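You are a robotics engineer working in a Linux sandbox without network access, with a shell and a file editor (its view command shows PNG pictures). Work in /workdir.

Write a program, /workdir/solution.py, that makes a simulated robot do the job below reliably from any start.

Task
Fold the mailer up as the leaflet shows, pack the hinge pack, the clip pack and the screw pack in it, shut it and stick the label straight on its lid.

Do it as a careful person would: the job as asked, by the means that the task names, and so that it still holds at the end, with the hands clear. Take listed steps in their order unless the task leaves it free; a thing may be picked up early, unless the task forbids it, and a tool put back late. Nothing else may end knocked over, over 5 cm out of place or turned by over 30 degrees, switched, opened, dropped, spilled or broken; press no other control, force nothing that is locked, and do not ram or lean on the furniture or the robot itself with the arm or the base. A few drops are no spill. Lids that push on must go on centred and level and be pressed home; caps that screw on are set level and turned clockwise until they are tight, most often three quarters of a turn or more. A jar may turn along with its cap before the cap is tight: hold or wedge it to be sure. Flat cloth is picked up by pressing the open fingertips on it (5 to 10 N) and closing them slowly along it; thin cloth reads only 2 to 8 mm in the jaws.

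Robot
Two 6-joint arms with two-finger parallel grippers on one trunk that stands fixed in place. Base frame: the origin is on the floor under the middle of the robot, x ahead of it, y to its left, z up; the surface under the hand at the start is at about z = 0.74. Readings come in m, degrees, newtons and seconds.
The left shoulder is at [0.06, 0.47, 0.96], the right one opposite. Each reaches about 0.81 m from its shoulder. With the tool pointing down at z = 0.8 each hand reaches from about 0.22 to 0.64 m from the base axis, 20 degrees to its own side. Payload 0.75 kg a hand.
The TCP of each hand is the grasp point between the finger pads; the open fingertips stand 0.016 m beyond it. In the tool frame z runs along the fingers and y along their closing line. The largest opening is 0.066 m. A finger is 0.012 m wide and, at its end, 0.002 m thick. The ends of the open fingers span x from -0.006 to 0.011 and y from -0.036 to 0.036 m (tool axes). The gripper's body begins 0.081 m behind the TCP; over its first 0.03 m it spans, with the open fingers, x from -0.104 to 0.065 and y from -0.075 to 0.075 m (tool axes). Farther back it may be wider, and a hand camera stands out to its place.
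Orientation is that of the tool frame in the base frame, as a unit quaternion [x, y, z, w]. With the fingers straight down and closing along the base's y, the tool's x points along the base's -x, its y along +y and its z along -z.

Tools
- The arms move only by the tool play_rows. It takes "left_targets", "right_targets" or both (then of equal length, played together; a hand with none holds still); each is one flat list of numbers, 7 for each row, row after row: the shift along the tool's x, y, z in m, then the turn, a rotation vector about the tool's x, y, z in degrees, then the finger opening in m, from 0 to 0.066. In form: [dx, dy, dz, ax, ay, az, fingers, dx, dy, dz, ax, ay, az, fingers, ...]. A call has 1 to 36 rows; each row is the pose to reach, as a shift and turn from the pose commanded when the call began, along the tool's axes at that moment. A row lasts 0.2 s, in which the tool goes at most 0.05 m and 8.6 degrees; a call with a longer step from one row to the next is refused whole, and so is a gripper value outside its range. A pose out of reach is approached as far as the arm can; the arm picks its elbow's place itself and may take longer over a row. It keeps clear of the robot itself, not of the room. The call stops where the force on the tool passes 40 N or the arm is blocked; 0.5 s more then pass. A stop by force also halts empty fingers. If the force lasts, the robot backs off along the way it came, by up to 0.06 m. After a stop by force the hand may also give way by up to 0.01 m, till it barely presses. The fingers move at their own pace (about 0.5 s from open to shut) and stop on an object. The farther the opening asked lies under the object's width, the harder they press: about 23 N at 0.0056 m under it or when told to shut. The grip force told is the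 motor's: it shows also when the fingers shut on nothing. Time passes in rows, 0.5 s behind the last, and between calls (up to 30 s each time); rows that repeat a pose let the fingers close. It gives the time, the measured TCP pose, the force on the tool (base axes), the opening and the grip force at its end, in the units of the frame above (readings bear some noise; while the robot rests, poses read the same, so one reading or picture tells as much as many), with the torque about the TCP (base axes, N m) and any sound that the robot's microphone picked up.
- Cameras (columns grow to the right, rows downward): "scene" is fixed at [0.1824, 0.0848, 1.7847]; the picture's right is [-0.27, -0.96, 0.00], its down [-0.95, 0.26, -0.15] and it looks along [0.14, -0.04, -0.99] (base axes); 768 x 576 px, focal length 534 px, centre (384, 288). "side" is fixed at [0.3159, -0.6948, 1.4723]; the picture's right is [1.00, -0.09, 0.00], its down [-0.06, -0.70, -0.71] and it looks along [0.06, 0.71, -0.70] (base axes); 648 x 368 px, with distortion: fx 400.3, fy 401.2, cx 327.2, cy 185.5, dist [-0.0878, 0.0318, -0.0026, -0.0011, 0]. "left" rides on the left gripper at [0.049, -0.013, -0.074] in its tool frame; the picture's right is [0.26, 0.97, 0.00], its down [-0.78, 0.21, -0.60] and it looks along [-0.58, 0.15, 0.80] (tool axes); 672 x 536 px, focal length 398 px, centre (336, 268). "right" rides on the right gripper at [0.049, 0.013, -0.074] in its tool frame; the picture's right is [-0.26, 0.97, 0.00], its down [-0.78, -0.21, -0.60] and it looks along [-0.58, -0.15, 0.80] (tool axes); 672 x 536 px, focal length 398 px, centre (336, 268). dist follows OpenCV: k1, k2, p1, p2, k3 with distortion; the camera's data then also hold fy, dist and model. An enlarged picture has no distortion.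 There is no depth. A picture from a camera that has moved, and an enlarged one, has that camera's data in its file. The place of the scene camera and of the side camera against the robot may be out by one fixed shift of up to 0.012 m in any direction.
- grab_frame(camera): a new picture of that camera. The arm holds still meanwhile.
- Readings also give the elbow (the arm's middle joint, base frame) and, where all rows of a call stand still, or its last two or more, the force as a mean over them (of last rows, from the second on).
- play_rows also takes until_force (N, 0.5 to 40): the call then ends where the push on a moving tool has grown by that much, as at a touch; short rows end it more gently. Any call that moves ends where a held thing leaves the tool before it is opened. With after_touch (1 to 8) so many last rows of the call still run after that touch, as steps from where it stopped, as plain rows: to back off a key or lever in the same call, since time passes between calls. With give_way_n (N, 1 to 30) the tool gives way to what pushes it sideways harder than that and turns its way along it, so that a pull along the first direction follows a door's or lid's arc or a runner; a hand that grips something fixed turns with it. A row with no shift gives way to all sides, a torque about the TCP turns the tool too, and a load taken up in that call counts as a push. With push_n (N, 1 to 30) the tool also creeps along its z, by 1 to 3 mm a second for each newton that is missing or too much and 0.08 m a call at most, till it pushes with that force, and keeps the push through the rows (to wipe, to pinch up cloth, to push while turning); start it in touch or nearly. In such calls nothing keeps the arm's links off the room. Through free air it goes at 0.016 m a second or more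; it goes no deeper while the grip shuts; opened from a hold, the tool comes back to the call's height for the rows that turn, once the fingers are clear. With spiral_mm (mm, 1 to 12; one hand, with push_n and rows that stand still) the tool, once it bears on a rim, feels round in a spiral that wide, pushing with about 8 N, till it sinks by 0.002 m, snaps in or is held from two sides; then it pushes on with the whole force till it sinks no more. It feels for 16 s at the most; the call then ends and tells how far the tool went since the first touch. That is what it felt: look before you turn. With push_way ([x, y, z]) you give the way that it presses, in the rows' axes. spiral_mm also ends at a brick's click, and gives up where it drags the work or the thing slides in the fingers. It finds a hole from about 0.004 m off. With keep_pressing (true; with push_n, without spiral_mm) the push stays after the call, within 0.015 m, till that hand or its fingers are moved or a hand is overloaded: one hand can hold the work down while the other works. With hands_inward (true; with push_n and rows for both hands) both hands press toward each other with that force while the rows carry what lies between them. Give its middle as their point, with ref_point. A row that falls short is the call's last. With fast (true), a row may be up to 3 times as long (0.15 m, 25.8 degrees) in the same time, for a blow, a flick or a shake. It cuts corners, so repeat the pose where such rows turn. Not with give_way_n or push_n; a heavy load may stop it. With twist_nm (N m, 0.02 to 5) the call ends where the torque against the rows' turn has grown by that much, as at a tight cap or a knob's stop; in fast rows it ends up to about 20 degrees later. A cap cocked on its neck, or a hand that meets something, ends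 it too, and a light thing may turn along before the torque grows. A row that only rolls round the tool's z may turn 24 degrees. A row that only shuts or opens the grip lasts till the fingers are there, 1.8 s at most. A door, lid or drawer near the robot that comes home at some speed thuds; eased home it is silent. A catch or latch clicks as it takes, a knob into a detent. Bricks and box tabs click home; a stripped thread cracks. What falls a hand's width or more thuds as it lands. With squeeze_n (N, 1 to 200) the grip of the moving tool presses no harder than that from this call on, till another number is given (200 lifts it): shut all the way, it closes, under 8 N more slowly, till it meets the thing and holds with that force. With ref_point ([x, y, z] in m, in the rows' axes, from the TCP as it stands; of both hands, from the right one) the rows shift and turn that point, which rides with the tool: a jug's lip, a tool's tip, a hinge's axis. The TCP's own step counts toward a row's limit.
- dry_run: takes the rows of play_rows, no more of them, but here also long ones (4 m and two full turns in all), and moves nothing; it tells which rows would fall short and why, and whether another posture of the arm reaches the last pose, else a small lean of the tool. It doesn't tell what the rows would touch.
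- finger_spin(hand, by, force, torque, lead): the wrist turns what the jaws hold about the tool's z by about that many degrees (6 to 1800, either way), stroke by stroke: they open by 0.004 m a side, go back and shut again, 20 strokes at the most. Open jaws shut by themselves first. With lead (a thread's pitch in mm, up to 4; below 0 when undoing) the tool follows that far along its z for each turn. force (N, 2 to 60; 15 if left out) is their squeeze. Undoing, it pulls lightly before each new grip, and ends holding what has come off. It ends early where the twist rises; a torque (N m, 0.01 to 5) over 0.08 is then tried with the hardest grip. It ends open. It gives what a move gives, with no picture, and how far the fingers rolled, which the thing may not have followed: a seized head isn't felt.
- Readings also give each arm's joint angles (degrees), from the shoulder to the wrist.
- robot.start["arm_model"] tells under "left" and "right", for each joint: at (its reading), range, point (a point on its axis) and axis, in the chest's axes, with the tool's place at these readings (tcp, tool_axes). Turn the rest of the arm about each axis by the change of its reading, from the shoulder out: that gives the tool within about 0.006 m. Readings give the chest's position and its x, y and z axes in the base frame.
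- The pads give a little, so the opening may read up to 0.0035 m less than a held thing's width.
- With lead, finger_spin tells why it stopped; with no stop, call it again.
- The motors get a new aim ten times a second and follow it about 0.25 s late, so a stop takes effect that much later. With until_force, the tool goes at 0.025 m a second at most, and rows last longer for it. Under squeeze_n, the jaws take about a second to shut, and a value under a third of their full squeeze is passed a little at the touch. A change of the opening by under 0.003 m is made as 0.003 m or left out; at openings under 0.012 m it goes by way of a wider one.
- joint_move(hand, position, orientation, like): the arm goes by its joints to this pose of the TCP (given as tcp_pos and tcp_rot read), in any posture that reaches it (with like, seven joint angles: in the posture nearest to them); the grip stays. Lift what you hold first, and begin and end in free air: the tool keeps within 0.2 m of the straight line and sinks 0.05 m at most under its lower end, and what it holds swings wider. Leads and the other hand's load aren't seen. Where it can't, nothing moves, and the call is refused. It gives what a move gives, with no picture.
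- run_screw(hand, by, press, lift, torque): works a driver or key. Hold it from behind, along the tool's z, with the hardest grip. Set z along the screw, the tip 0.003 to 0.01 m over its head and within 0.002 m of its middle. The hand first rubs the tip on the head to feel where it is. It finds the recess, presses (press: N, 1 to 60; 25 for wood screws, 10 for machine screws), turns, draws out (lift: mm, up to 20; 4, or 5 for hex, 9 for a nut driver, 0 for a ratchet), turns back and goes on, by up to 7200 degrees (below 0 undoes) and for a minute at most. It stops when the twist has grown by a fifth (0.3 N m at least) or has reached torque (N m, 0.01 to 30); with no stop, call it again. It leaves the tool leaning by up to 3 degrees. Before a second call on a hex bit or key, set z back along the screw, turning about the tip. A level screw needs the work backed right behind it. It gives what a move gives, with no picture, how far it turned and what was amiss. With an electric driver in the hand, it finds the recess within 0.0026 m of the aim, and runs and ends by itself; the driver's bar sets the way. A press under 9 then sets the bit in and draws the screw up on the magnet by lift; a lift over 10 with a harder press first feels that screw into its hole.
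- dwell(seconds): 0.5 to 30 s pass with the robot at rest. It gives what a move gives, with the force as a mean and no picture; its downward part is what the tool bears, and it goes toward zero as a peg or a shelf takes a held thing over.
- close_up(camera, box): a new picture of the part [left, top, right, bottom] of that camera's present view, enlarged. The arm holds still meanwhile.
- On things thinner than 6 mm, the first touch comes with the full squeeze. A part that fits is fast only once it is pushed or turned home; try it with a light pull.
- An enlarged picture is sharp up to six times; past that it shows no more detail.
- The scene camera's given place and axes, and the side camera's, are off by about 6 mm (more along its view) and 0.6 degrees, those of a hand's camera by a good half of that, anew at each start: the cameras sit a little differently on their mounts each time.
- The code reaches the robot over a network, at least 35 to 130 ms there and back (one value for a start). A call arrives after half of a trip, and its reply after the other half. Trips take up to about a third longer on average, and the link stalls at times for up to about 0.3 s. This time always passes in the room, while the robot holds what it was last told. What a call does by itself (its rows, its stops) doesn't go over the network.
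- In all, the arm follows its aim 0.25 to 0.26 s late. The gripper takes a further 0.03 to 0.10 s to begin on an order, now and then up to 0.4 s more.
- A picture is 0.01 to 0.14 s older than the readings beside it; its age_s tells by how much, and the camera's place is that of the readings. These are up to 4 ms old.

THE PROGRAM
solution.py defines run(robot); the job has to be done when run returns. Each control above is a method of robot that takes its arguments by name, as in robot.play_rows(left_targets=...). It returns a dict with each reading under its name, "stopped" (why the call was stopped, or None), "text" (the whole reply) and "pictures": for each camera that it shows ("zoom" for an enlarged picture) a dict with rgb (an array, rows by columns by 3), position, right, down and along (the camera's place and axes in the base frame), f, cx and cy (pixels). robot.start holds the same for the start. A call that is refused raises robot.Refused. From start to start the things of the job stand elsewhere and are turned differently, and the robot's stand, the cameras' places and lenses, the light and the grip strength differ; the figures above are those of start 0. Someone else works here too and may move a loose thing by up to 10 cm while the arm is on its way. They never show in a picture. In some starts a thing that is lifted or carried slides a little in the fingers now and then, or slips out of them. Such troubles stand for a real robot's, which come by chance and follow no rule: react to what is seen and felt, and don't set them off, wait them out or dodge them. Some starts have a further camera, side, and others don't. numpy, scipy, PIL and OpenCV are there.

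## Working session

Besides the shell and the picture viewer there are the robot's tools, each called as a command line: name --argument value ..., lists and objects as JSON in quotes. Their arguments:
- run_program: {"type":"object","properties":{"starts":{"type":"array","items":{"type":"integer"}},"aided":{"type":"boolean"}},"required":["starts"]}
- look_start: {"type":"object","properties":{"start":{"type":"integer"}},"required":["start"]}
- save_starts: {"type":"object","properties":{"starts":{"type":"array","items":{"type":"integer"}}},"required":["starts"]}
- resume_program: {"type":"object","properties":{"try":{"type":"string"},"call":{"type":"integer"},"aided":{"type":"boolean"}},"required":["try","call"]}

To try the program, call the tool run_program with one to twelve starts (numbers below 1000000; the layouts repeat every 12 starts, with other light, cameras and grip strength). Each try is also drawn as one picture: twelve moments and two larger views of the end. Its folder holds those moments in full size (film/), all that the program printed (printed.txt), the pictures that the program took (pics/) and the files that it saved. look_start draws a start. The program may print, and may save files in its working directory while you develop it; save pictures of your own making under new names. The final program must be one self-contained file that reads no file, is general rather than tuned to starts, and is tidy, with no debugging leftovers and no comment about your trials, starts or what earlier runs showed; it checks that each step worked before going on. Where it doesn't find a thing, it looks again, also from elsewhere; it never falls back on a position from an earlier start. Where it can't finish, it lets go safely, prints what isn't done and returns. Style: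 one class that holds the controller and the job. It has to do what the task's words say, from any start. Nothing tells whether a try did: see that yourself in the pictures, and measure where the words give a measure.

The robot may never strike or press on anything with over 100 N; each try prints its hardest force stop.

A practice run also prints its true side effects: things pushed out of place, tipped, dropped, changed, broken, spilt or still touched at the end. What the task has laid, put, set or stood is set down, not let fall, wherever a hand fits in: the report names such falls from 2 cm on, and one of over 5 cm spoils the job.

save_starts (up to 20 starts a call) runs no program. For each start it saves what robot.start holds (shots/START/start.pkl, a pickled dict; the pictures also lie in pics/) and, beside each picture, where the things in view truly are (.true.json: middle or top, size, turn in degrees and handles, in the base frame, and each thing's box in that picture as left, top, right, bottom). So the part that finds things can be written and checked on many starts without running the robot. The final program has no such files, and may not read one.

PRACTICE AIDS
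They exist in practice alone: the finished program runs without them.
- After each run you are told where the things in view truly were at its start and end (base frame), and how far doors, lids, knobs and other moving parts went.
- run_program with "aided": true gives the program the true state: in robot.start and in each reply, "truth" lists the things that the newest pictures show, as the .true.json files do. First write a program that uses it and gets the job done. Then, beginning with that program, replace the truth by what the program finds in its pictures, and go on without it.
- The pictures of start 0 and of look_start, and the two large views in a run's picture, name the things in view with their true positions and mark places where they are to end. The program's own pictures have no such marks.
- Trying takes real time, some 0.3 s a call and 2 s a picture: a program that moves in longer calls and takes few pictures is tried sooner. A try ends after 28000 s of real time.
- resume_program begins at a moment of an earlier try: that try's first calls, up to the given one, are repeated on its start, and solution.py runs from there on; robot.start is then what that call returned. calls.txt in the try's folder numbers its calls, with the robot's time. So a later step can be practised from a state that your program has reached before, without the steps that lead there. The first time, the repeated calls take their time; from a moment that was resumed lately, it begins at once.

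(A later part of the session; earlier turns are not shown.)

```bash
cd /workdir && sed -n 268,342p src/a_head.py
```

```text
NUDGE = {"back": BACK_LOW, "front": [(0, 76, -100, -3, 90, 75, 0, 0, 0.6)]}
# A side is pushed just beyond its inner crease, so that the two creases below take the fold.
OUTER = [(0, 197, -12, 1, 192, 36, -90, 66, 0), (35, 170, -12, 0, 192, 36, -90, 66, 1.1), (90, 170, -12, -0.5, 192, 36, -90, 66, 1.7)]
TOP = [(0, 170, -12, -0.5, 192, 36, -90, 66, 2.5), (15, 170, -12, -0.5, 192, 36, -90, 66, 4.2), (90, 170, -12, -1.5, 192, 40, -90, 66, 4.2)]
# Strokes that roll a side, in the plane across its creases. Each row: x and z of the upper finger; pitch and opening of
# the hand; the push along x and z. ROLL is led into by ROLL_HIGH, or by ROLL_LOW if the inner wall has been turned over before.
ROLL_HIGH = [(152, 100, 69, 46, 0, 0), (140, 67, 69, 46, 0, 0), (128, 67, 69, 46, -0.5, 0), (105, 72, 69, 46, -1.2, -0.3),
             (80, 69, 69, 46, -1.2, -0.8)]
ROLL_LOW = [(100, 120, 69, 66, 0, 0), (78, 64, 69, 66, 0, 0), (60, 65, 69, 66, -1.5, 0), (44, 68, 69, 66, -2.5, 0)]
ROLL = [(56, 65, 69, 46, -2.5, -1), (63, 57, 76, 37, -2.5, -2.5), (69, 51, 82, 30, -2.5, -4),
        (70, 44, 86, 29, -2, -4), (70, 30, 88, 29, -1.5, -4), (70, 12, 89, 29, -0.5, -4), (71, 12, 89, 28, 0, 0)]
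PINCH = [(x, 12, 89, opening, 0, 0) for x, opening in ((78, 21), (83, 16), (87, 12), (89, 9), (89, 6))]
# The stroke that shuts the lid, with the far finger on the lid and the near one on the tuck flap. Each row: the
# lid's angle; y of the far finger, as on the flat blank; pitch and opening of the hand; the push along y and z.
TIP_LID = [(-7, 198, 97, 66, 0, 0), (15, 198, 97, 66, -1.3, -0.4), (40, 198, 97, 66, -1, -1.2), (60, 198, 95, 66, -0.7, -2),
           (78, 198, 90, 66, -0.3, -2.5)]
STRADDLE = [(60, 198, 95, 66, -0.3, -0.6), (38, 200, 99, 66, 0, 0), (32, 184, 103, 66, 0, 0), (46, 176, 102, 66, -0.2, -0.3)]
PRESS_LID = [(74, 176, 66, 41, 0.3, -6), (79, 176, 80, 41, 0, -7), (82, 176, 82, 58, 0, -5), (90, 176, 82, 58, 0, -14)]


def blank_edges():
    """Points on the blank's plain edges, their outward normals, and which of them belong to slots."""
    points, normals, slot = [], [], []
    for k, polygon in enumerate([OUTLINE] + SLOTS):
        for a, b in zip(polygon, np.roll(polygon, -1, 0)):
            length, (x, y) = norm(b - a), abs(a + b) / 2
            if length < 8 or x > 214 or (97 < x < 146 and 53 < y < 58):
                continue
            t = (b - a) / length
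            for u in np.linspace(2, length - 2, max(2, int(length / 4))):
                points.append([*(a + t * u), 3])
                normals.append([t[1], -t[0], 0])
                slot.append(k > 0)
    return A(points), A(normals), A(slot)


EDGE, EDGE_OUT, EDGE_SLOT = blank_edges()


class View:
    """A picture with its pinhole camera: axes (right, down, along as columns) and place."""

    def __init__(self, picture):
        self.rgb, self.hand = picture["rgb"], None
        self.f, self.centre = picture["f"], A([picture["cx"], picture["cy"]])
        u, _, v = np.linalg.svd(np.c_[picture["right"], picture["down"], picture["along"]])
        self.axes, self.place = u @ v, 1000 * A(picture["position"], float)
        self.soft = cv2.GaussianBlur(self.rgb.astype(np.float32), (0, 0), 0.7)

    def pixel(self, points):
        q = (points - self.place) @ self.axes
        return self.centre + self.f * q[..., :2] / np.maximum(q[..., 2:], 1.0)

    def point(self, pixels, height):
        """Where the rays through these pixels meet a level plane."""
        ray = np.concatenate([(pixels - self.centre) / self.f, np.ones_like(pixels[..., :1])], -1) @ self.axes.T
        return self.place + ray * (height - self.place[2]) / ray[..., 2:]

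    def holds(self, pixels, margin=4):
        return ((pixels > margin) & (pixels < A(self.rgb.shape[1::-1]) - margin)).all(-1)

    def edges(self, image, points, along, outward, reach, hidden=None, ridge=False):
        """Seeks the sharpest fall of `image` across each edge point, or its ridge, within `reach` pixels.

        Gives the pixels found, the edge normals in the picture and the size of the fall."""
        at = self.pixel(points)
        t = self.pixel(points + along) - at
        n = np.c_[t[:, 1], -t[:, 0]] / (norm(t)[:, None] + 1e-9)
        n *= np.sign(((self.pixel(points + outward) - at) * n).sum(1))[:, None]
        steps = np.arange(-reach - 2, reach + 2.01, 0.5)
        where = (at[:, None] + n[:, None] * steps[:, None] - 0.5).transpose(2, 0, 1)[::-1]
        value = map_coordinates(image, where, order=1, mode="nearest")
        fall, steps = value[:, 2:-2] if ridge else value[:, :-4] - value[:, 4:], steps[2:-2]
        if hidden is not None:
            fall *= map_coordinates(hidden, where, order=0, mode="nearest")[:, 2:-2] == 0
```

```bash
cd /workdir && cat src/c_cal.py src/c_see.py
```

```text
    # ------------------------------------------------------------------ cameras and calibration
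    def scene_view(self, middle=None, width=None):
        """A picture of the scene camera; with a middle (base frame), enlarged to that width there."""
        if middle is None:
            view = View(self.call("grab_frame", camera="scene")["pictures"]["scene"])
        else:
            size = A(self.scene.rgb.shape[1::-1])
            half = size / 2 * min(1, width * self.scene.f / norm(middle - self.scene.place) / size[0])
            at = np.clip(self.scene.pixel(middle), half, size - half)
            box = [int(v) for v in (*(at - half), *(at + half))]
            view = View(self.call("close_up", camera="scene", box=box)["pictures"]["zoom"])
        view.told = view.place, view.axes
        view.place, view.axes = view.place + self.scene_fix[:3], rotation(self.scene_fix[3:]) @ view.axes
        return view

    def hand_view(self, h):
        view = View(self.call("grab_frame", camera=h)["pictures"][h])
        place, tool = self.reading(h)
        view.hand, view.joints = h, self.joints(h)
        view.seat = (view.place - place) @ tool, tool.T @ view.axes
        return self.seat(view)

    def seat(self, view, own=False):
        """Puts a hand camera where it truly is, in the base frame or in that of its own fingertips."""
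        place, tool = (np.zeros(3), np.eye(3)) if own else self.true_pose(view.hand, view.joints)
        mount = self.mount[view.hand]
        view.place, view.axes = place + tool @ (view.seat[0] + mount[:3]), tool @ rotation(mount[3:]) @ view.seat[1]
        return view

    def plan_view(self, view, height, pitch=3.0):
        """The picture as a map of a level plane; gives it with the base coordinates of its pixels."""
        grid = np.stack([*np.meshgrid(np.arange(100, 800, pitch), np.arange(-600, 650, pitch), indexing="ij")], -1)
        at = view.pixel(np.dstack([grid, np.full(grid.shape[:2], height)])).astype(np.float32) - 0.5
        return cv2.remap(view.soft, at[..., 0], at[..., 1], cv2.INTER_LINEAR), grid

    @staticmethod
    def cardness(rgb):
        """From 0 to 1: how much a colour looks like brown card."""
        r, g, b = np.moveaxis(rgb, -1, 0)
        warmth, hue = (r - b) / (r + b + 10), (g - b) / (np.maximum(r - b, 0) + 3)
        return np.clip((warmth - 0.07) / 0.08, 0, 1) * (warmth < 0.62) * (hue > 0.25) * (hue < 1.0)

    def seek_blank(self):
        """Finds the flat blank anywhere on the table; gives its frame as (x, y, yaw)."""
        colours, grid = self.plan_view(self.scene_view(), self.table + 3, 4.0)
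        card = cv2.copyMakeBorder(self.cardness(colours).astype(np.float32) - 0.5, *[72] * 4, cv2.BORDER_CONSTANT, value=-0.5)
        best = (-1,)
        for yaw in range(0, 360, 3):
            shape = np.zeros((145, 145), np.uint8)
            corners = (OUTLINE @ turn("z", yaw)[:2, :2].T / 4 + 72)[:, ::-1]
            cv2.fillPoly(shape, [np.round(corners * 16).astype(np.int32)], 1, shift=4)
            pattern = 2.0 * shape - cv2.dilate(shape, np.ones((9, 9), np.uint8))
            _, score, _, (j, i) = cv2.minMaxLoc(cv2.matchTemplate(card, pattern.astype(np.float32), cv2.TM_CCORR))
            best = max(best, (2 * score / abs(pattern).sum(), *grid[i, j], yaw))
        if best[0] < 0.55:
            raise Trouble("the blank is not to be seen")
        return A(best[1:])

    def blank_marks(self, view, frame, table, reach, hidden=None):
        """Edge points of the flat blank as a picture shows them: which, at what pixel, normal and weight."""
        axes = turn("z", frame[2])
        points, outward = EDGE @ axes.T + [frame[0], frame[1], table], EDGE_OUT @ axes.T
        brown = view.soft[..., 0] - view.soft[..., 2]
        at, normal, fall = view.edges(brown, points, np.cross([0, 0, 1], outward), outward, reach, hidden)
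        good = (fall > 0.25 * np.percentile(brown, 85)) & ((points - view.place) @ view.axes[:, 2] > 20)
        good &= ~EDGE_SLOT | (reach <= 8)
        facing = ((view.place - points) * outward).sum(1) / norm(view.place - points) > 0.15
        return good, at[good], normal[good], np.where(facing, 0.3, 1.0)[good]

    @staticmethod
    def blank_misfit(view, frame, table, marks):
        good, at, normal, weight = marks
        points = EDGE[good] @ turn("z", frame[2]).T + [frame[0], frame[1], table]
        return weight * ((view.pixel(points) - at) * normal).sum(1)

    def find_blank(self):
        """Sets the mailer's frame from the scene camera's view of the flat blank; gives that view."""
        frame = self.seek_blank()
        view = self.scene_view(A([*frame[:2], self.table]) + turn("z", frame[2]) @ [0, 50, 0], 660)
        for reach in (16, 8, 4, 3):
            marks = self.blank_marks(view, frame, self.table, reach)
            frame = least_squares(lambda x: self.blank_misfit(view, x, self.table, marks), frame,
                                  loss="cauchy", f_scale=reach / 6).x
        self.origin, self.yaw = A([*frame[:2], self.table]), wrap(frame[2])
        return view

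    @staticmethod
    def finger_points(opening, back):
        """Corners of both fingers so far behind their ends: [finger, inner or outer, -x or +x side]."""
        half, thick, slope_in, slope_out, slope_low, slope_high = FINGER
        back = A(back, float)[:, None, None, None]
        x = A([-half, half]) + back * A([-slope_low, slope_high])
        y = A([-1, 1])[:, None, None] * (opening / 2 + A([[0], [thick]]) + back * A([[slope_in], [slope_out]]))
        return np.stack(np.broadcast_arrays(x, y, -back), -1)

    def finger_edges(self, opening):
        """Points, directions and outward ways of the fingers' outline as their own camera sees it."""
        c = self.finger_points(opening, np.r_[0, np.linspace(3, 28, 12)])
        points, along, outward = [], [], []
        for k in (0, 1):
            for line, out in ((c[1:, k, 1, 1], c[1:, k, 1, 1] - c[1:, k, 0, 0]),
                              (c[1:, k, 0, 0], c[1:, k, 0, 0] - c[1:, k, 1, 1]),
                              (np.linspace(*c[0, k, 0], 12)[2:-2], A([[0, 1 - 2 * k, 1.0]] * 8))):
                points += [line]
                along += [np.gradient(line, axis=0)]
                outward += [0.1 * out]
        return map(np.vstack, (points, along, outward))

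    def finger_mask(self, view, margin):
        """The part of a hand camera's picture that its open fingers hide."""
        mask = np.zeros(view.rgb.shape[:2], np.uint8)
        self.seat(view, own=True)
        corners = self.finger_points(66, [0, 55])
        for k in (0, 1):
            hull = cv2.convexHull(view.pixel(corners[:, k].reshape(-1, 3)).clip(-9999, 9999).astype(np.int32))
            cv2.fillConvexPoly(mask, hull, 1)
        self.seat(view)
        return cv2.dilate(mask, np.ones((2 * margin + 1,) * 2, np.uint8))

    def finger_marks(self, views, reach):
        view = self.seat(views[0], own=True)
        dark = -np.mean([v.soft[..., 0] for v in views], 0)
        at, normal, fall = view.edges(dark, *self.finger_edges(66), reach)
        return at, normal * (fall > 8)[:, None]

    def finger_misfit(self, view, marks):
        points = next(self.finger_edges(66))
        return ((self.seat(view, own=True).pixel(points) - marks[0]) * marks[1]).sum(1)

    def survey(self):
        """Pictures of the blank by both hand cameras."""
        views = []
        for h in HANDS:
            for pose in SURVEY:
                place, tool = posed(h, pose[3:], *pose[:3])
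                self.fly(**{h: (self.local([*HOME, TABLE] + turn("z", -90) @ place), turn("z", -90 - self.yaw) @ tool, 66)})
                self.call("dwell", seconds=0.5)
                views.append(self.hand_view(h))
            self.park(h)
        return views

    def fit_mount(self, views):
        """Fits a hand camera's place to the outline of its fingers; gives their edge marks."""
        h = views[0].hand

        def misfit(mount):
            self.mount[h] = mount
            return np.r_[self.finger_misfit(views[0], marks), mount / ARM_SPREAD[15:]]

        for reach in (30, 15, 6, 3):
            marks = self.finger_marks(views, reach)
            self.mount[h] = least_squares(misfit, self.mount[h], loss="cauchy", f_scale=max(1, reach / 6)).x
        return self.finger_marks(views, 3)

    def calibrate(self, views):
        """Fits the errors of the arms, the camera mounts and the blank's frame to the hand cameras' pictures."""
        own = {h: [v for v in views if v.hand == h] for h in HANDS}
        fingers = {h: self.fit_mount(own[h]) for h in HANDS}
        hidden = {h: self.finger_mask(own[h][0], 7) for h in HANDS}
        spread = np.r_[12, 12, 1, 1.5, ARM_SPREAD, ARM_SPREAD]
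        prior = np.r_[self.origin[:2], self.yaw, TABLE, np.zeros(42)]
        x = np.concatenate([prior[:4]] + [part[h] for h in HANDS for part in (self.zero, self.shift, self.wrist, self.mount)])

        def adopt(x):
            for h, errors in zip(HANDS, x[4:].reshape(2, -1)):
                self.zero[h], self.shift[h], self.wrist[h], self.mount[h] = np.split(errors, [6, 9, 15])

        def misfits(x):
            adopt(x)
            return ([3 * self.finger_misfit(own[h][0], fingers[h]) for h in HANDS]
                    + [self.blank_misfit(self.seat(v), x[:3], x[3], m) for v, m in zip(views, marks)])

        for reach in (60, 40, 24, 14, 8, 5, 4):
            adopt(x)
            marks = [self.blank_marks(self.seat(v), x[:3], x[3], reach, hidden[v.hand]) for v in views]
            scale, leeway = max(reach / 5, 1), spread * (1 if reach < 20 else np.r_[[1] * 4, [*[1] * 6, *[0.2] * 9, *[1] * 6] * 2])
            for _ in range(4):
                error = np.concatenate(misfits(x))
                slope = A([(np.concatenate(misfits(x + 0.01 * e)) - error) / 0.01 for e in np.eye(len(x))]).T
                weight = 1 / (1 + (error / scale) ** 2) / (4 * scale) ** 2
                x = x - np.linalg.solve(slope.T * weight @ slope + np.diag(leeway ** -2.0),
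                                        slope.T @ (weight * error) + (x - prior) / leeway ** 2)
        self.fit_error = [abs(e) for e in misfits(x)[2:]]
        self.table, self.origin, self.yaw = x[3], x[[0, 1, 3]], wrap(x[2])
        return all(sum((e < 2).sum() for e, v in zip(self.fit_error, views) if v.hand == h) > 400 for h in HANDS)

    def fix_scene(self, view):
        """Shifts and turns the scene camera so that it sees the blank where the hands do."""
        frame, (place, axes), x = [*self.origin[:2], self.yaw], view.told, self.scene_fix

        def misfit(x):
            view.place, view.axes = place + x[:3], rotation(x[3:]) @ axes
            return np.r_[self.blank_misfit(view, frame, self.table, marks), 4 * x / [8, 8, 9, 0.5, 0.5, 0.5]]

        for reach in (45, 20, 8, 4, 3):
            marks = self.blank_marks(view, frame, self.table, reach)
            x = least_squares(misfit, x, loss="soft_l1", f_scale=max(1, reach / 6)).x
            misfit(x)
        self.scene_fix = x

    # ------------------------------------------------------------------ seeing the folded mailer
    def placed(self, state):
        """Axes, shift and flat outline of each panel in the base frame."""
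        frame, origin = turn("z", state["yaw"]), A([state["x"], state["y"], self.table])
        return {key: (frame @ axes, origin + frame @ shift, shape) for key, (axes, shift, shape) in panels(state).items()}

    def sketch(self, view, state):
        """The mailer as a view from above would show it: 1 on its faces and 2 on cut edges that face up."""
        image, parts = np.zeros(view.rgb.shape[:2], np.uint8), []
        for key, (axes, shift, shape) in self.placed(state).items():
            face = shape @ axes[:, :2].T + shift
            cuts = CUTS[key] @ axes.T + shift
            along = cuts[:, 1] - cuts[:, 0]
            upward = np.cross(along, axes[:, 2]) / norm(along)[:, None]
            upward *= np.sign(((cuts[:, 0] - face.mean(0)) * upward).sum(1))[:, None]
            parts.append((face[:, 2].max(), [face, face + 3 * axes[:, 2]], cuts[upward[:, 2] > 0.6]))
        for _, faces, cuts in sorted(parts, key=lambda part: part[0]):
            for face in np.round(16 * view.pixel(A(faces)) - 8).astype(np.int32):
                cv2.fillPoly(image, [face], 1, shift=4)
            cv2.polylines(image, np.round(16 * view.pixel(cuts) - 8).astype(np.int32), False, 2, 2, shift=4)
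        return image

    def hidden(self, view):
        """The part of a view that the arms hide."""
        if view.hand:
            return self.finger_mask(view, 7)
        mask = np.zeros(view.rgb.shape[:2], np.uint8)
        for h in HANDS:
            q = self.joints(h)
            (place, tool), links = self.true_pose(h, q), chain(h, q + self.zero[h])[1][1:4]
            wider = np.outer([1, 1, 1, 0, 0, 0, 0], [0, self.opening(h) / 2, 0]) + 5
            parts = [place + A(list(product(*zip(low - more, high + more)))) @ tool.T for (low, high), more in zip(HAND_BOXES, wider)]
            parts += [(ends[:, None] + 110 * (CUBE - UP / 2)).reshape(-1, 3) for ends in (links[:2], links[1:])]
            for part in parts:
                cv2.fillConvexPoly(mask, cv2.convexHull(view.pixel(part).clip(-9999, 9999).astype(np.int32)), 1)
        return mask

    def evidence(self, view):
        """Per pixel, what speaks for a face of the card, what for the dashes of a cut edge, and what is hidden."""
        red, blue, hidden = view.soft[..., 0], view.soft[..., 2], self.hidden(view)
        ground = view.point(np.moveaxis(np.indices(red.shape)[::-1], 0, -1).astype(float), self.table)
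        warmth = (red - blue) / (red + blue + 10)
        rough = (self.cardness(view.soft) > 0.5) & ((abs(ground[..., :2] - [400, 0]) < [250, 480]).all(-1) | bool(view.hand))
        if rough.mean() < 0.003:
            raise Trouble("the mailer is not to be seen")
        card, table = np.median(warmth[rough]), np.median(warmth[~rough])
        face = np.clip(((warmth - table) / (card - table) - 0.68) / 0.3, -0.5, 0.5) * rough - 0.5 * ~rough
        grey = view.soft.mean(2)
        dashes = np.sqrt(cv2.cornerMinEigenVal(grey, 5).clip(0)) / (cv2.blur(grey, (7, 7)) + 25)
        return face * (hidden == 0), cv2.GaussianBlur(dashes, (0, 0), 1.2) * rough / 0.012, hidden

    def refine(self, view, evidence, state, expected, spread):
        """Draws the mailer's outline and cut edges onto those in the view; also gives the share of its outline found."""
        (_, dashes, hidden), keys = evidence, list(state)

        def rim(values, offset=0):
            axes, shift, _ = zip(*self.placed(dict(zip(keys, values))).values())
            axes, shift = A(axes)[RIM_PANEL], A(shift)[RIM_PANEL]
            return (axes @ (RIM + offset * UP)[..., None])[..., 0] + shift, (axes @ RIM_ALONG[..., None])[..., 0], axes[..., 2]

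        def misfit(values):
            error = ((view.pixel(rim(values, offset)[0]) - at) * normal).sum(1)[good]
            return np.r_[np.arcsinh(error / leeway) / 2, (values - [expected[k] for k in keys]) / [spread[k] for k in keys]]

        values = A([state[key] for key in keys])
        for reach in (9, 5, 3):
            image, (points, along, thick) = self.sketch(view, dict(zip(keys, values))), rim(values)
            across = unit(np.cross(along, points - view.place))
            drawn = [map_coordinates(image, view.pixel(points + k * across).T[::-1] - 0.5, order=0) for k in (-2.8, 0, 2.8)]
            shown = map_coordinates(hidden, view.pixel(points).T[::-1] - 0.5, order=0) == 0
            outward = across * np.where(drawn[2] == 0, 1, -1)[:, None]
            cut, outline = drawn[1] == 2, (drawn[0] == 0) != (drawn[2] == 0)
            offset = (~cut * 1.5 * np.sign((thick * outward).sum(1)))[:, None]
            edge = view.edges(view.soft[..., 0] - view.soft[..., 2], rim(values, offset)[0], along, outward, reach)
            ridge = view.edges(dashes, points, along, outward, reach, ridge=True)
            at, normal, leeway = np.where(cut[:, None], ridge[0], edge[0]), edge[1], reach / 4
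            good = np.where(cut, ridge[2] > 1.5, outline & (edge[2] > 8)) & shown
            values = least_squares(misfit, values, max_nfev=5).x
        return dict(zip(keys, values)), (edge[2] > 8)[outline & shown].sum() / ((outline & shown).sum() + 1)

    def fit(self, view, doubtful=()):
        """Fits the mailer's frame and creases to a view and tells how well; the doubtful creases may be at any angle."""
        evidence = face, dashes, hidden = self.evidence(view)
        cut = (np.maximum(face, 0) + np.minimum(dashes, 2.5) - 0.8) * (hidden == 0)
        area, creases = (norm(self.origin - view.place) / view.f) ** 2, self.folds
        state = expected = {"x": self.origin[0], "y": self.origin[1], "yaw": self.yaw, **creases}
        spread = {**dict.fromkeys(creases, 1.5), "front": 6, "back": 6, "x": 30, "y": 30, "yaw": 30}
        choices = {key: [side_folds(key[1], angles) for angles in SIDE_STATES] if key[0] == "outer"
                   else LID_STATES if key == "lid"
                   else [{key: a} for a in np.arange(-30 if key[0] in EARS else 0, 120, 2.0)] for key in doubtful}
        spread.update({key: 30 for choice in choices.values() for key in choice[0]})
        if self.locked:             # a rolled side holds the walls upright
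            spread.update(front=1.5, back=3)
            choices.update(front=[], back=[])

        def score(state):
            image = self.sketch(view, state)
            strain = sum(4 * abs(state[key] - angle) / spread[key] for key, angle in creases.items())
            return area * (face[image == 1].sum() + cut[image == 2].sum()) - strain

        for step in (8, 4, 4, 2):
            for key in (key for key in state if spread[key] > 2):
                changes = [{key: state[key] + way * step / (1 + (key == "yaw"))} for way in (0, -1, 1)]
                state = max(({**state, **change} for change in changes + choices.get(key, []) * (step > 2)), key=score)
        expected = {key: state[key] if spread[key] > 6 else value for key, value in expected.items()}
        state, share = self.refine(view, evidence, state, expected, spread)
        self.origin, self.yaw = A([state.pop("x"), state.pop("y"), self.table]), state.pop("yaw")
        self.folds = {key: state[key] if spread[key] > 2 else angle for key, angle in creases.items()}
        return share

    def seek_mailer(self, about):
        """Finds the mailer, as far as it is folded, anywhere on the table and within a quarter turn of that yaw."""
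        view = self.scene_view()
        face = self.evidence(view)[0]
        card = cv2.morphologyEx((face > 0).astype(np.uint8), cv2.MORPH_CLOSE, np.ones((5, 5), np.uint8))
        _, _, sizes, middles = cv2.connectedComponentsWithStats(card)
        seen, found = view.point(middles[1 + sizes[1:, 4].argmax()], self.table + 30), []
        for yaw in np.arange(-90, 90, 5.0) + about:
            state = {"x": seen[0], "y": seen[1], "yaw": yaw, **self.folds}
            drawn = view.point(np.argwhere(self.sketch(view, state)).mean(0)[::-1], self.table + 30)
            state["x"], state["y"] = (2 * seen - drawn)[:2]
            gain = face[self.sketch(view, state) > 0].sum() * (1 - abs(yaw - about) / 1200)
            found.append((gain, state["x"], state["y"], wrap(yaw)))
        _, x, y, self.yaw = max(found)
        self.origin = A([x, y, self.table])

    def look(self, *doubtful):
        """Takes the hands away and measures the mailer anew; seeks it if it is not where it was."""
        self.park(*HANDS)
        folds, yaw, results = self.folds, self.yaw, []
        for about, more in ((None, ()), (yaw, ()), (yaw, ("front", "back")), (yaw + 180, ())):
            self.folds = folds
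            if about is not None:
                self.seek_mailer(about)
            view = self.scene_view(self.world([0, 40, 30]), 600)
            results.append((self.fit(view, (*doubtful, *more)), self.origin, self.yaw, self.folds))
            if results[-1][0] > 0.75:
                break
        share, self.origin, self.yaw, self.folds = max(results, key=lambda result: result[0])
        if share < 0.6:
            raise Trouble("the mailer is not as it should be")

    def check_place(self):
        """Makes sure, past the hands, that the mailer still lies where it was."""
        known = origin, yaw, _ = self.origin, self.yaw, self.folds
        share = self.fit(self.scene_view(self.world([0, 40, 30]), 600))
        moved = share < 0.5 or norm(self.origin - origin) > 7 or abs(self.yaw - yaw) > 4
        self.origin, self.yaw, self.folds = known
        if moved:
            raise Trouble("the mailer has been moved")

    def view_room(self):
        """Notes the post bin and the label feeder as things to keep clear of."""
        view, inside = self.scene_view(), True
        for height in (35, 90):
            colours, grid = self.plan_view(view, self.table + height, 14)
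            red, green, blue = np.moveaxis(colours, -1, 0)
            inside = inside & (green - blue > 0.55 * (green + 15)) & (red > 0.95 * green) & (grid[..., 0] > 520)
        rim = grid[cv2.morphologyEx(inside.astype(np.uint8), cv2.MORPH_OPEN, np.ones((2, 2), np.uint8)) > 0]
        x, y, _, yaw = self.seek_label(view)[:4]
        feeder = A(list(product(range(-60, 61, 15), range(-20, 101, 15), [FEEDER_HEIGHT]))) @ turn("z", yaw).T
        self.room = np.vstack([ROOM, feeder + [x, y, self.table]]
                              + [np.c_[rim, np.full(len(rim), self.table + height)] for height in (35, 90)])
```

```bash
cd /workdir && cat src/d_place.py src/e_fold.py
```

```text
    # ------------------------------------------------------------------ placing the blank
    def press(self, force, inward=0, height=30, **poses):
        """Comes down on (place, tool axes[, opening]) and keeps pressing there."""
        self.fly(**{h: (p[0] + height * UP, p[1], p[2] if len(p) > 2 else 0) for h, p in poses.items()})
        self.play({h: self.path(h, [(p[0] + [0, 0, 8],)], 13) for h, p in poses.items()})
        self.settle(*poses)
        self.play({h: self.path(h, [(p[0],), (None, None, None, inward - force * UP)]) for h, p in poses.items()})
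        for _ in range(3):
            sunk = {h: self.lag(h)[2] for h in poses if self.lag(h)[2] < -2.5}
            if not sunk:
                return
            if any(self.pose(h)[0][2] < poses[h][0][2] - 12 for h in sunk):
                break
            self.play({h: self.path(h, [(self.aim(h)[0] + [0, 0, depth],)]) for h, depth in sunk.items()})
        raise Trouble("a hand finds nothing to press on")

    def release(self, *hands, up=30):
        """Takes the push off, parts the fingers, which may have caught the card, and lifts the hands."""
        self.play({h: self.path(h, [(None, None, None, 0 * UP), (None, None, max(10, self.grip[h])), (None,),
                                    (self.aim(h)[0] + up * UP,)], 15) for h in hands})

    def fingertip_for(self, h, track):
        """The steepest tool axes with which a hand can follow these places over the table, or None."""
        if self.world(track)[:, 0].min() < 270:
            return None
        tools = (pointing(55 * SIDE[h] - self.yaw, pitch, 30 * SIDE[h]) for pitch in (85, 72, 60))
        return next((tool for tool in tools if all(self.easy(h, place, tool) for place in track)), None)

    def plan_drag(self):
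        """Tracks and tool axes for two fingertips that drag the flat blank a stretch towards its home."""
        middle, rest = A([0, 62, 0.0]), wrap(-90 - self.yaw)
        spots = A([(x, y, 3) for x in range(-200, 201, 20) for y in range(-90, 241, 20)
                   if cv2.pointPolygonTest(OUTLINE.astype(np.float32), (x, y), True) > 16])
        for most, farthest in ((65, 150), (45, 150), (30, 100), (15, 80), (0, 50)):
            angle = np.clip(rest, -most, most)
            goal = [*HOME, 0] + turn("z", -90) @ middle - [55 * min(1, abs(rest - angle) / 20), 0, -self.table]
            shift = self.local(goal) - middle
            shift *= min(1, farthest / (norm(shift) + 1e-6))
            tracks = np.stack([middle + u * shift + (spots - middle) @ turn("z", u * angle).T for u in np.linspace(0, 1, 5)], 1)
            options = [[(track, tool) for track in tracks for tool in [self.fingertip_for(h, track)] if tool is not None]
                       for h in HANDS]
            pairs = sorted(product(*options), key=lambda pair: (
                abs(norm(pair[0][0][0] - pair[1][0][0]) - 240) + 0.5 * norm(pair[0][0][0] + pair[1][0][0] - 2 * middle)
                + 400 * (pair[0][1][2, 2] + pair[1][1][2, 2])))
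            for (left, left_tool), (right, right_tool) in pairs:
                if (self.world(left) - self.world(right))[:, 1].min() > 110 and all(
                        clearance(a + HAND @ left_tool.T, b, right_tool) > 32 for a, b in zip(left, right)):
                    return {"left": (left, left_tool), "right": (right, right_tool)}
        raise Trouble("the blank is out of reach")

    def drag(self, tracks, force=12):
        """Presses fingertips on the card and slides it along their tracks."""
        self.press(force, **{h: (track[0], tool) for h, (track, tool) in tracks.items()})
        count = int(max(norm(np.diff(track, axis=0)).max() for track, _ in tracks.values()) / 10) + 1
        plans = {}
        for h, (track, _) in tracks.items():
            track = track - track[0] + self.aim(h)[0]
            places = np.vstack([np.linspace(a, b, count + 1)[1:] for a, b in zip(track, track[1:])])
            ways = np.repeat(np.diff(track, axis=0), count, 0)
            pushes = 0.3 * force * ways / (norm(ways)[:, None] + 2) - [0, 0, force]
            plans[h] = self.path(h, [(place, None, None, push) for place, push in zip(places, pushes)])
        self.play(plans)
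        for _ in range(3):
            lags = {h: self.lag(h) * [1, 1, 0] for h in tracks if norm(self.lag(h)[:2]) > 3}
            more = {h: min(force / 7, 0.8 * norm(lag) / self.give(h, unit(lag))) * unit(lag) for h, lag in lags.items()}
            if more:
                self.play({h: self.path(h, [(None, None, None, self.push[h] - more[h]), (None,)]) for h in more})
        self.release(*tracks)

    def end_spot(self, h):
        """Where, and with what tool axes, shut fingers can press on their own end of the mailer.

        On a rolled wall the fingers stand side by side: one under the other would dig into its top."""
        if self.folds["inner", SIDE[h]] > 80:
            return posed(h, (86, -28, 61), 180, 28)
        place, tool = posed(h, (80 if self.folds["outer", SIDE[h]] < 30 else 50, -14, 3), 180, 78, -90)
        return place, turn("x", 6) @ tool

    def hold_end(self, h):
        """Holds the mailer down at the hand's own end: by its floor, astride the wall there, unless it is packed."""
        if self.folds["inner", SIDE[h]] <= 80:
            self.press(18, **{h: self.end_spot(h)})
        elif any(map(self.in_mailer, self.packs)):
            self.press(16, inward=[-1.3 * SIDE[h], 0, 0], **{h: (*self.end_spot(h), 30)})
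        else:
            place, tool = posed(h, (103, -14, 3), 180, 90, -90)
            self.press(20, height=75, **{h: (place, turn("x", 6) @ tool, 60)})

    def bring(self, goal):
        """Slides the mailer till it lies square at that place; it takes two hands to turn it or once it is packed."""
        for _ in range(4):
            shift, angle = self.local([*goal, self.table]), wrap(-90 - self.yaw)
            if norm(shift) < 14 and abs(angle) < 5:
                return
            if abs(angle) > 4 or any(map(self.in_mailer, self.packs)):
                spots, angle = {h: self.end_spot(h) for h in HANDS}, np.clip(angle, -25, 25)
            else:
                h = "left" if self.origin[1] + goal[1] > 30 else "right"
                spots, angle = {h: posed(h, (15, -12, 3), 150, 84, -120)}, 0
            self.drag({h: (A([u * shift + turn("z", u * angle) @ place for u in (0, 0.5, 1)]),
                           turn("z", angle) @ tool) for h, (place, tool) in spots.items()})
            carried = {name: self.local(self.packs[name][0]) for name in self.packs if self.in_mailer(name)}
            self.origin, self.yaw = self.world(shift), self.yaw + angle
            self.packs.update({name: (self.world(foot), self.packs[name][1] + angle, self.packs[name][2]) for name, foot in carried.items()})
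            self.look()

    def at_home(self):
        return norm(self.origin[:2] - HOME) < 9 and abs(wrap(self.yaw + 90)) < 3

    def get_ready(self):
        """Calibrates hands and cameras on the flat blank and brings it before the robot, lid away."""
        self.park(*HANDS)
        self.find_blank()
        for _ in range(5):
            before, at_home = self.world(OUTLINE @ np.eye(2, 3)), self.at_home()
            views = self.survey()
            view = self.find_blank()
            if norm(self.world(OUTLINE @ np.eye(2, 3)) - before).max() > 3:
                continue
            good = self.calibrate(views)
            self.fix_scene(view)
            if good and at_home:
                return
            for _ in range(10):
                if self.at_home():
                    break
                self.drag(self.plan_drag())
                self.park(*HANDS)
                self.find_blank()
        raise Trouble("the blank could not be placed and measured")
    # ------------------------------------------------------------------ ways of folding
    def give(self, h, way):
        """How many mm the fingertips yield to each newton along that way."""
        axes, points, tip, _ = chain(h, self.goal[h])
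        levers = np.cross(axes, tip - points) @ turn("z", self.yaw) @ way
        return (levers ** 2 / STIFFNESS).sum() / 1000

    def swing(self, h, stops, within=1.5, most=5):
        """Follows stops along a flap's arc, then pushes on along it till the fingertips are at the last one."""
        self.go(h, *stops, step=10)
        way, push, more = unit(stops[-1][0] - stops[-2][0]), self.push[h], 0
        for _ in range(5):
            short = -self.lag(h) @ way
            if abs(short) < within or not -1.5 < more < most:
                break
            more = np.clip(more + 0.8 * short / self.give(h, way), -1.5, most)
            print('  more', round(short, 1), round(more, 1))
            self.go(h, (None, None, None, push + more * way), (None,))

    def stroke(self, h, panel, keys, angle, push=1):
        """The stop of a stroke at that angle of the panel's crease."""
        keys = A(keys, float)
        x, y, z, azimuth, pitch, roll, opening, force = (np.interp(angle, keys[:, 0], column) for column in keys.T[1:])
        point, tool = posed(h, (x, y, z), azimuth, pitch, roll)
        axes, shift, _ = panels({**self.folds, panel: angle})[panel]
        across = tool[:, 1] * np.sign(tool[2, 1])
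        return axes @ point + shift + opening / 2 * across, tool, opening, push * force * axes[:, 2]

    def fold(self, h, panel, keys, start, end, step=5):
        """Takes a panel from its rest to that angle, holds it while the crease sets and lets it spring back."""
        self.swing(h, [self.stroke(h, panel, keys, a, np.clip((a - start) / 30, 0, 1))
                       for a in np.linspace(start, end, 2 + int((end - start) / step))])
        self.call("dwell", seconds=9)
        self.show('held', h); self.ang()
        rest = SET * end
        self.go(h, *[self.stroke(h, panel, keys, a, max(0, a - rest) / (end - rest))
                     for a in np.arange(end, rest - 15, -8)], step=15)
        self.folds[panel] = rest
        if panel in ("front", "back") and end > 140:        # the flat ears were bent back on the side walls
            self.folds.update({(panel + " ear", side): -20.0 for side in (-1, 1)})

    def push_over(self, h, panel, keys, end, lead, step=5):
        """Folds a panel with shut fingers that come up behind it from `lead` away."""
        start = self.folds[panel] - 4
        place, tool, _, push = self.stroke(h, panel, keys, start)
        place = place - lead * unit(push)
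        self.fly(**{h: (place - 70 * tool[:, 2], tool, 0)})
        self.go(h, (place,), step=20)
        self.settle(h, within=2.5)
        self.fold(h, panel, keys, start, end, step)
        self.back_off(h, 70)

    def crank(self, h, edge, tool, radius, angle, force, lift, aside=0):
        """Lifts a flat flap by its edge: the lower pad is pushed against it and takes it along on its arc."""
        across = tool[:, 1] * np.sign(tool[2, 1])
        edge, inward = edge + 33 * across, unit(across * [1, 1, 0])
        self.fly(**{h: (edge - 9 * inward + 30 * UP, tool, 66)})
        self.go(h, (edge - 9 * inward + 6 * UP,), step=13)
        self.settle(h, within=1.2)
        self.go(h, (edge - 8 * inward,), (None, None, None, -4 * UP), step=3)
        foot = edge + self.lag(h)[2] * UP
        self.go(h, *[(foot - 8 * (1 - u) * inward, None, None, 3 * u * inward - 1.5 * UP) for u in (0.25, 0.5, 0.75, 1)])
        if self.lag(h) @ inward < -3:       # the tip has stuck on the table
            self.go(h, (foot + UP, None, None, 2 * inward), (None,), (foot,))
        self.go(h, (None, None, None, 3 * inward - 5 * UP), (None,))
        self.go(h, (None, None, None, force * (inward + aside) - 4 * UP), (None, None, None, force * (inward + aside)))
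        met, top, stops = self.lag(h) @ inward, np.radians(angle), []
        if met > 9:
            raise Trouble("the finger missed a flap's edge")
        for a in np.r_[1.5 / radius, np.linspace(3 / radius, top, int(radius * top / 2.5))]:
            radial, along = np.cos(a) * inward - np.sin(a) * UP, np.cos(a) * UP + np.sin(a) * inward
            stops.append((foot + (max(met, 0) + radius) * inward - radius * radial, None, None,
                          force * min(1, 1.75 - 1.5 * a) * (radial + aside) + lift * min(4 * a, 1) * along))
        self.go(h, *stops)
        print('crank', force, (foot - edge)[2].round(1), round(met, 1), self.lag(h))
        self.go(h, (None, None, None, 0 * UP), (self.aim(h)[0] * UP + (edge - 9 * inward) * [1, 1, 0],), step=15)

    def slip_under(self, h, place, tool, length):
        """Sets the lower finger on the table and slides it that far inward under a raised edge, to that place."""
        start = place + [length * SIDE[h], 0, 0]
        self.fly(**{h: (start + [7 * SIDE[h], 0, 21], tool, 66)})
        self.go(h, (start + 7 * UP,), step=15)
        self.settle(h, within=1.5)
        self.go(h, (start,), (None, None, None, -3 * UP), step=4)
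        self.go(h, (place + self.lag(h)[2] * UP, None, None, [-SIDE[h], 0, -0.3]), step=4)

    def back_off(self, h, length=60):
        """Draws a hand back along its fingers."""
        place, tool = self.aim(h)
        self.go(h, (None, None, None, 0 * UP), (place - length * tool[:, 2],))

    # ------------------------------------------------------------------ the walls
    def lift_back(self, attempt):
        """Gets a finger under the left wing and turns lid and back wall up like a page."""
        if attempt == 2 or not self.folds["wing", -1]:
            self.press(22, right=(A([70, 180, 3.0]), pointing(170, 60)))
            self.crank("left", *posed("left", (132.7, 180, 0), 180, 82, 90), 45, 34, 4.5, 1.3)
            self.folds["wing", -1] = 14
            self.release("right")
        self.press(22, right=(A([25, -22, 6.0]), pointing(90, 55), 66))
        self.ang('cranked', 'left')
        place, tool = self.stroke("left", "back", PAGE, 0)[:2]
        self.slip_under("left", place + [-3, 0, -9], tool, 26)
        self.ang('under', 'left')
        self.fold("left", "back", PAGE, 0, 88)
        self.back_off("left")
        self.release("right")

    def crease_back(self, attempt):
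        """Pushes the raised lid over from behind, so that the back wall is left standing."""
        self.press(22, right=(A([202, -10, 6.0]), pointing(180, 84, 180), 66))
        if self.folds["back"] < 66:
            self.push_over("left", "back", BACK, 128, 7)
        self.push_over("left", "back", BACK_LOW, 151 + 2 * min(attempt, 2), 8)
        self.release("right")

    def raise_front(self, attempt):
        """Lifts the front wall by its edge if it lies flat, and pushes it over so that it is left standing."""
        self.press(22, right=(A([71, 22, 3.0]), pointing(174, 45, 93)))
        if self.folds["front"] < 15:
            self.crank("left", *posed("left", (-57, -109, 0), 90, 79, 90), 55, 45, 6.5, 2.4, A([0.1, 0, 0]))
            self.folds["front"] = 22
            self.ang('cranked')
        start = max(24, self.folds["front"] - 7)
        place, tool = self.stroke("left", "front", FRONT, start)[:2]
        self.fly(left=(place + [0, -13, 45], tool, 66))
        self.go("left", (place + [0, -13, 0],), step=15)
        self.settle("left")
        self.go("left", (place,), step=5)
        self.fold("left", "front", FRONT, start, 152 + 4 * (start > 66))
        self.go("left", (self.aim("left")[0] + [0, -5, 50],))
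        self.release("right", up=15)

    def ears_in(self, h):
        return all(self.folds[name, SIDE[h]] > 72 for name in EARS) and min(self.folds["front"], self.folds["back"]) > 84

    def fold_ears(self, h, attempt):
        """Pushes the ears of one end in, low down where their walls give least, and sets the walls upright again."""
        for name in EARS:
            ear = name, SIDE[h]
            if self.folds[ear] <= 72:
                self.push_over(h, ear, EARS[name], 149 + 4 * attempt, 10 if self.folds[ear] > 10 else 24, 8)
        for wall in NUDGE:
            if not self.locked or self.folds[wall] <= 84:
                self.nudge(h, wall)

    def nudge(self, h, wall):
        """Pushes a wall upright again; folding an ear leans it outward."""
        stops = [self.stroke(h, wall, NUDGE[wall], angle, 0.5) for angle in range(62, 101, 4)]
        place, tool = stops[0][:2]
        self.fly(**{h: (place - 60 * tool[:, 2], tool, 0)})
        self.go(h, *stops, (None,), (None,), step=15)
        self.show('nudged', h); self.ang()
        self.go(h, *[(*stop[:3], 0 * UP) for stop in stops[-3::-2]], step=15)
        self.back_off(h)

    def side_stops(self, h, keys):
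        """The stops of a stroke across a side's creases."""
        stops = []
        for x, z, pitch, opening, push_x, push_z in keys:
            place, tool = posed(h, (x, -17, z), 180, pitch, -90)
            tool = turn("x", 5) @ tool
            stops.append((place + opening / 2 * tool[:, 1] * np.sign(SIDE[h] * tool[0, 1]), tool, opening,
                          A([SIDE[h] * push_x, 0, push_z])))
        return stops

    def raise_side(self, h, attempt):
        """Gets a finger under a side, stands it up and turns its top over the ears, so that both creases are set."""
        outer, top, inner = side_folds(SIDE[h], SIDE_STATES[0])
        if self.folds[outer] + self.folds[top] + self.folds[inner] < 22:
            self.crank(h, *posed(h, (212.7, -8, 0), 180, 82, -90), 59, 45, 4 + min(attempt, 2) / 2, 1.1)
        self.ang('cranked')
        self.slip_under(h, *self.stroke(h, outer, OUTER, 0)[:2], 30)
        self.ang('under')
        self.go(h, *[self.stroke(h, outer, OUTER, angle) for angle in range(5, 91, 5)])
        self.ang('upright')
        self.folds[outer] = 90
        for angles in ((0, 12, 24, 36), (46, 56, 66, 76, 86)):
            self.swing(h, [self.stroke(h, top, TOP, angle) for angle in angles])
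            self.ang('top')
        self.call("dwell", seconds=5)
        self.go(h, *[self.stroke(h, top, TOP, angle, 0) for angle in (70, 45)])
        self.go(h, (self.aim(h)[0] + [20 * SIDE[h], 0, 50],), step=15)
        self.folds.update(side_folds(SIDE[h], (50, 42, 18)))

    def roll_side(self, h, again):
        """Turns the inner wall over and down, and pinches it to the outer wall till its tabs are over the slots."""
        tip = spot(self.folds, ("inner", SIDE[h]), 212.7 * SIDE[h], 0)
        stops = self.side_stops(h, (ROLL_LOW if again and tip[2] < 78 and abs(tip[0]) < 100 else ROLL_HIGH) + ROLL)
        print('tip', tip)
        self.fly(**{h: stops[0][:3]})
        self.go(h, *stops[1:-4], step=7)
        self.ang('rolled')
        self.go(h, *stops[-4:], step=4)
        self.ang('down')
        for stop in self.side_stops(h, PINCH):
            self.go(h, stop, (None,), squeeze_n=20)
        self.ang('pinched')
        self.go(h, (None, None, 0), (None,), squeeze_n=5)
        self.go(h, (None, None, 0, -16 * UP), *[(None,)] * 5)
        self.ang('pushed')
        self.go(h, (None, None, None, 0 * UP), (None,), (None, None, 30), (None,), (self.aim(h)[0] + 70 * UP,))
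        self.folds.update({(name, SIDE[h]): 90.0 for name in ("front ear", "back ear", "outer", "top", "inner")})

    def lock_side(self, h, force):
        """Presses on a rolled wall so that its tabs click into the floor."""
        place, tool = posed(h, (93, -14, 60), 180, 80, -90)
        self.fly(**{h: (place + 22 * UP, turn("x", 5) @ tool, 0)})
        self.go(h, (place + 10 * UP,))
        self.settle(h, within=1.2)
        self.go(h, (place,), (place - 2 * UP, None, None, -force * UP), *[(None,)] * 4, step=4)
        self.ang('locked')
        self.release(h, up=60)

    def close_side(self, h, attempt):
        """Rolls a raised side over the ears and locks it; if its two tabs weren't heard, it is pressed once more."""
        standing = self.folds["outer", SIDE[h]] > 80
        self.locked.discard(SIDE[h])
        if not standing:
            self.clicks = 0
            if not self.locked:
                self.nudge(h, "back")
            self.roll_side(h, attempt > 0)
        self.lock_side(h, 20 if standing else 15)
        print('clicks', self.clicks)
        if standing or self.clicks >= 2:
            self.locked.add(SIDE[h])
```

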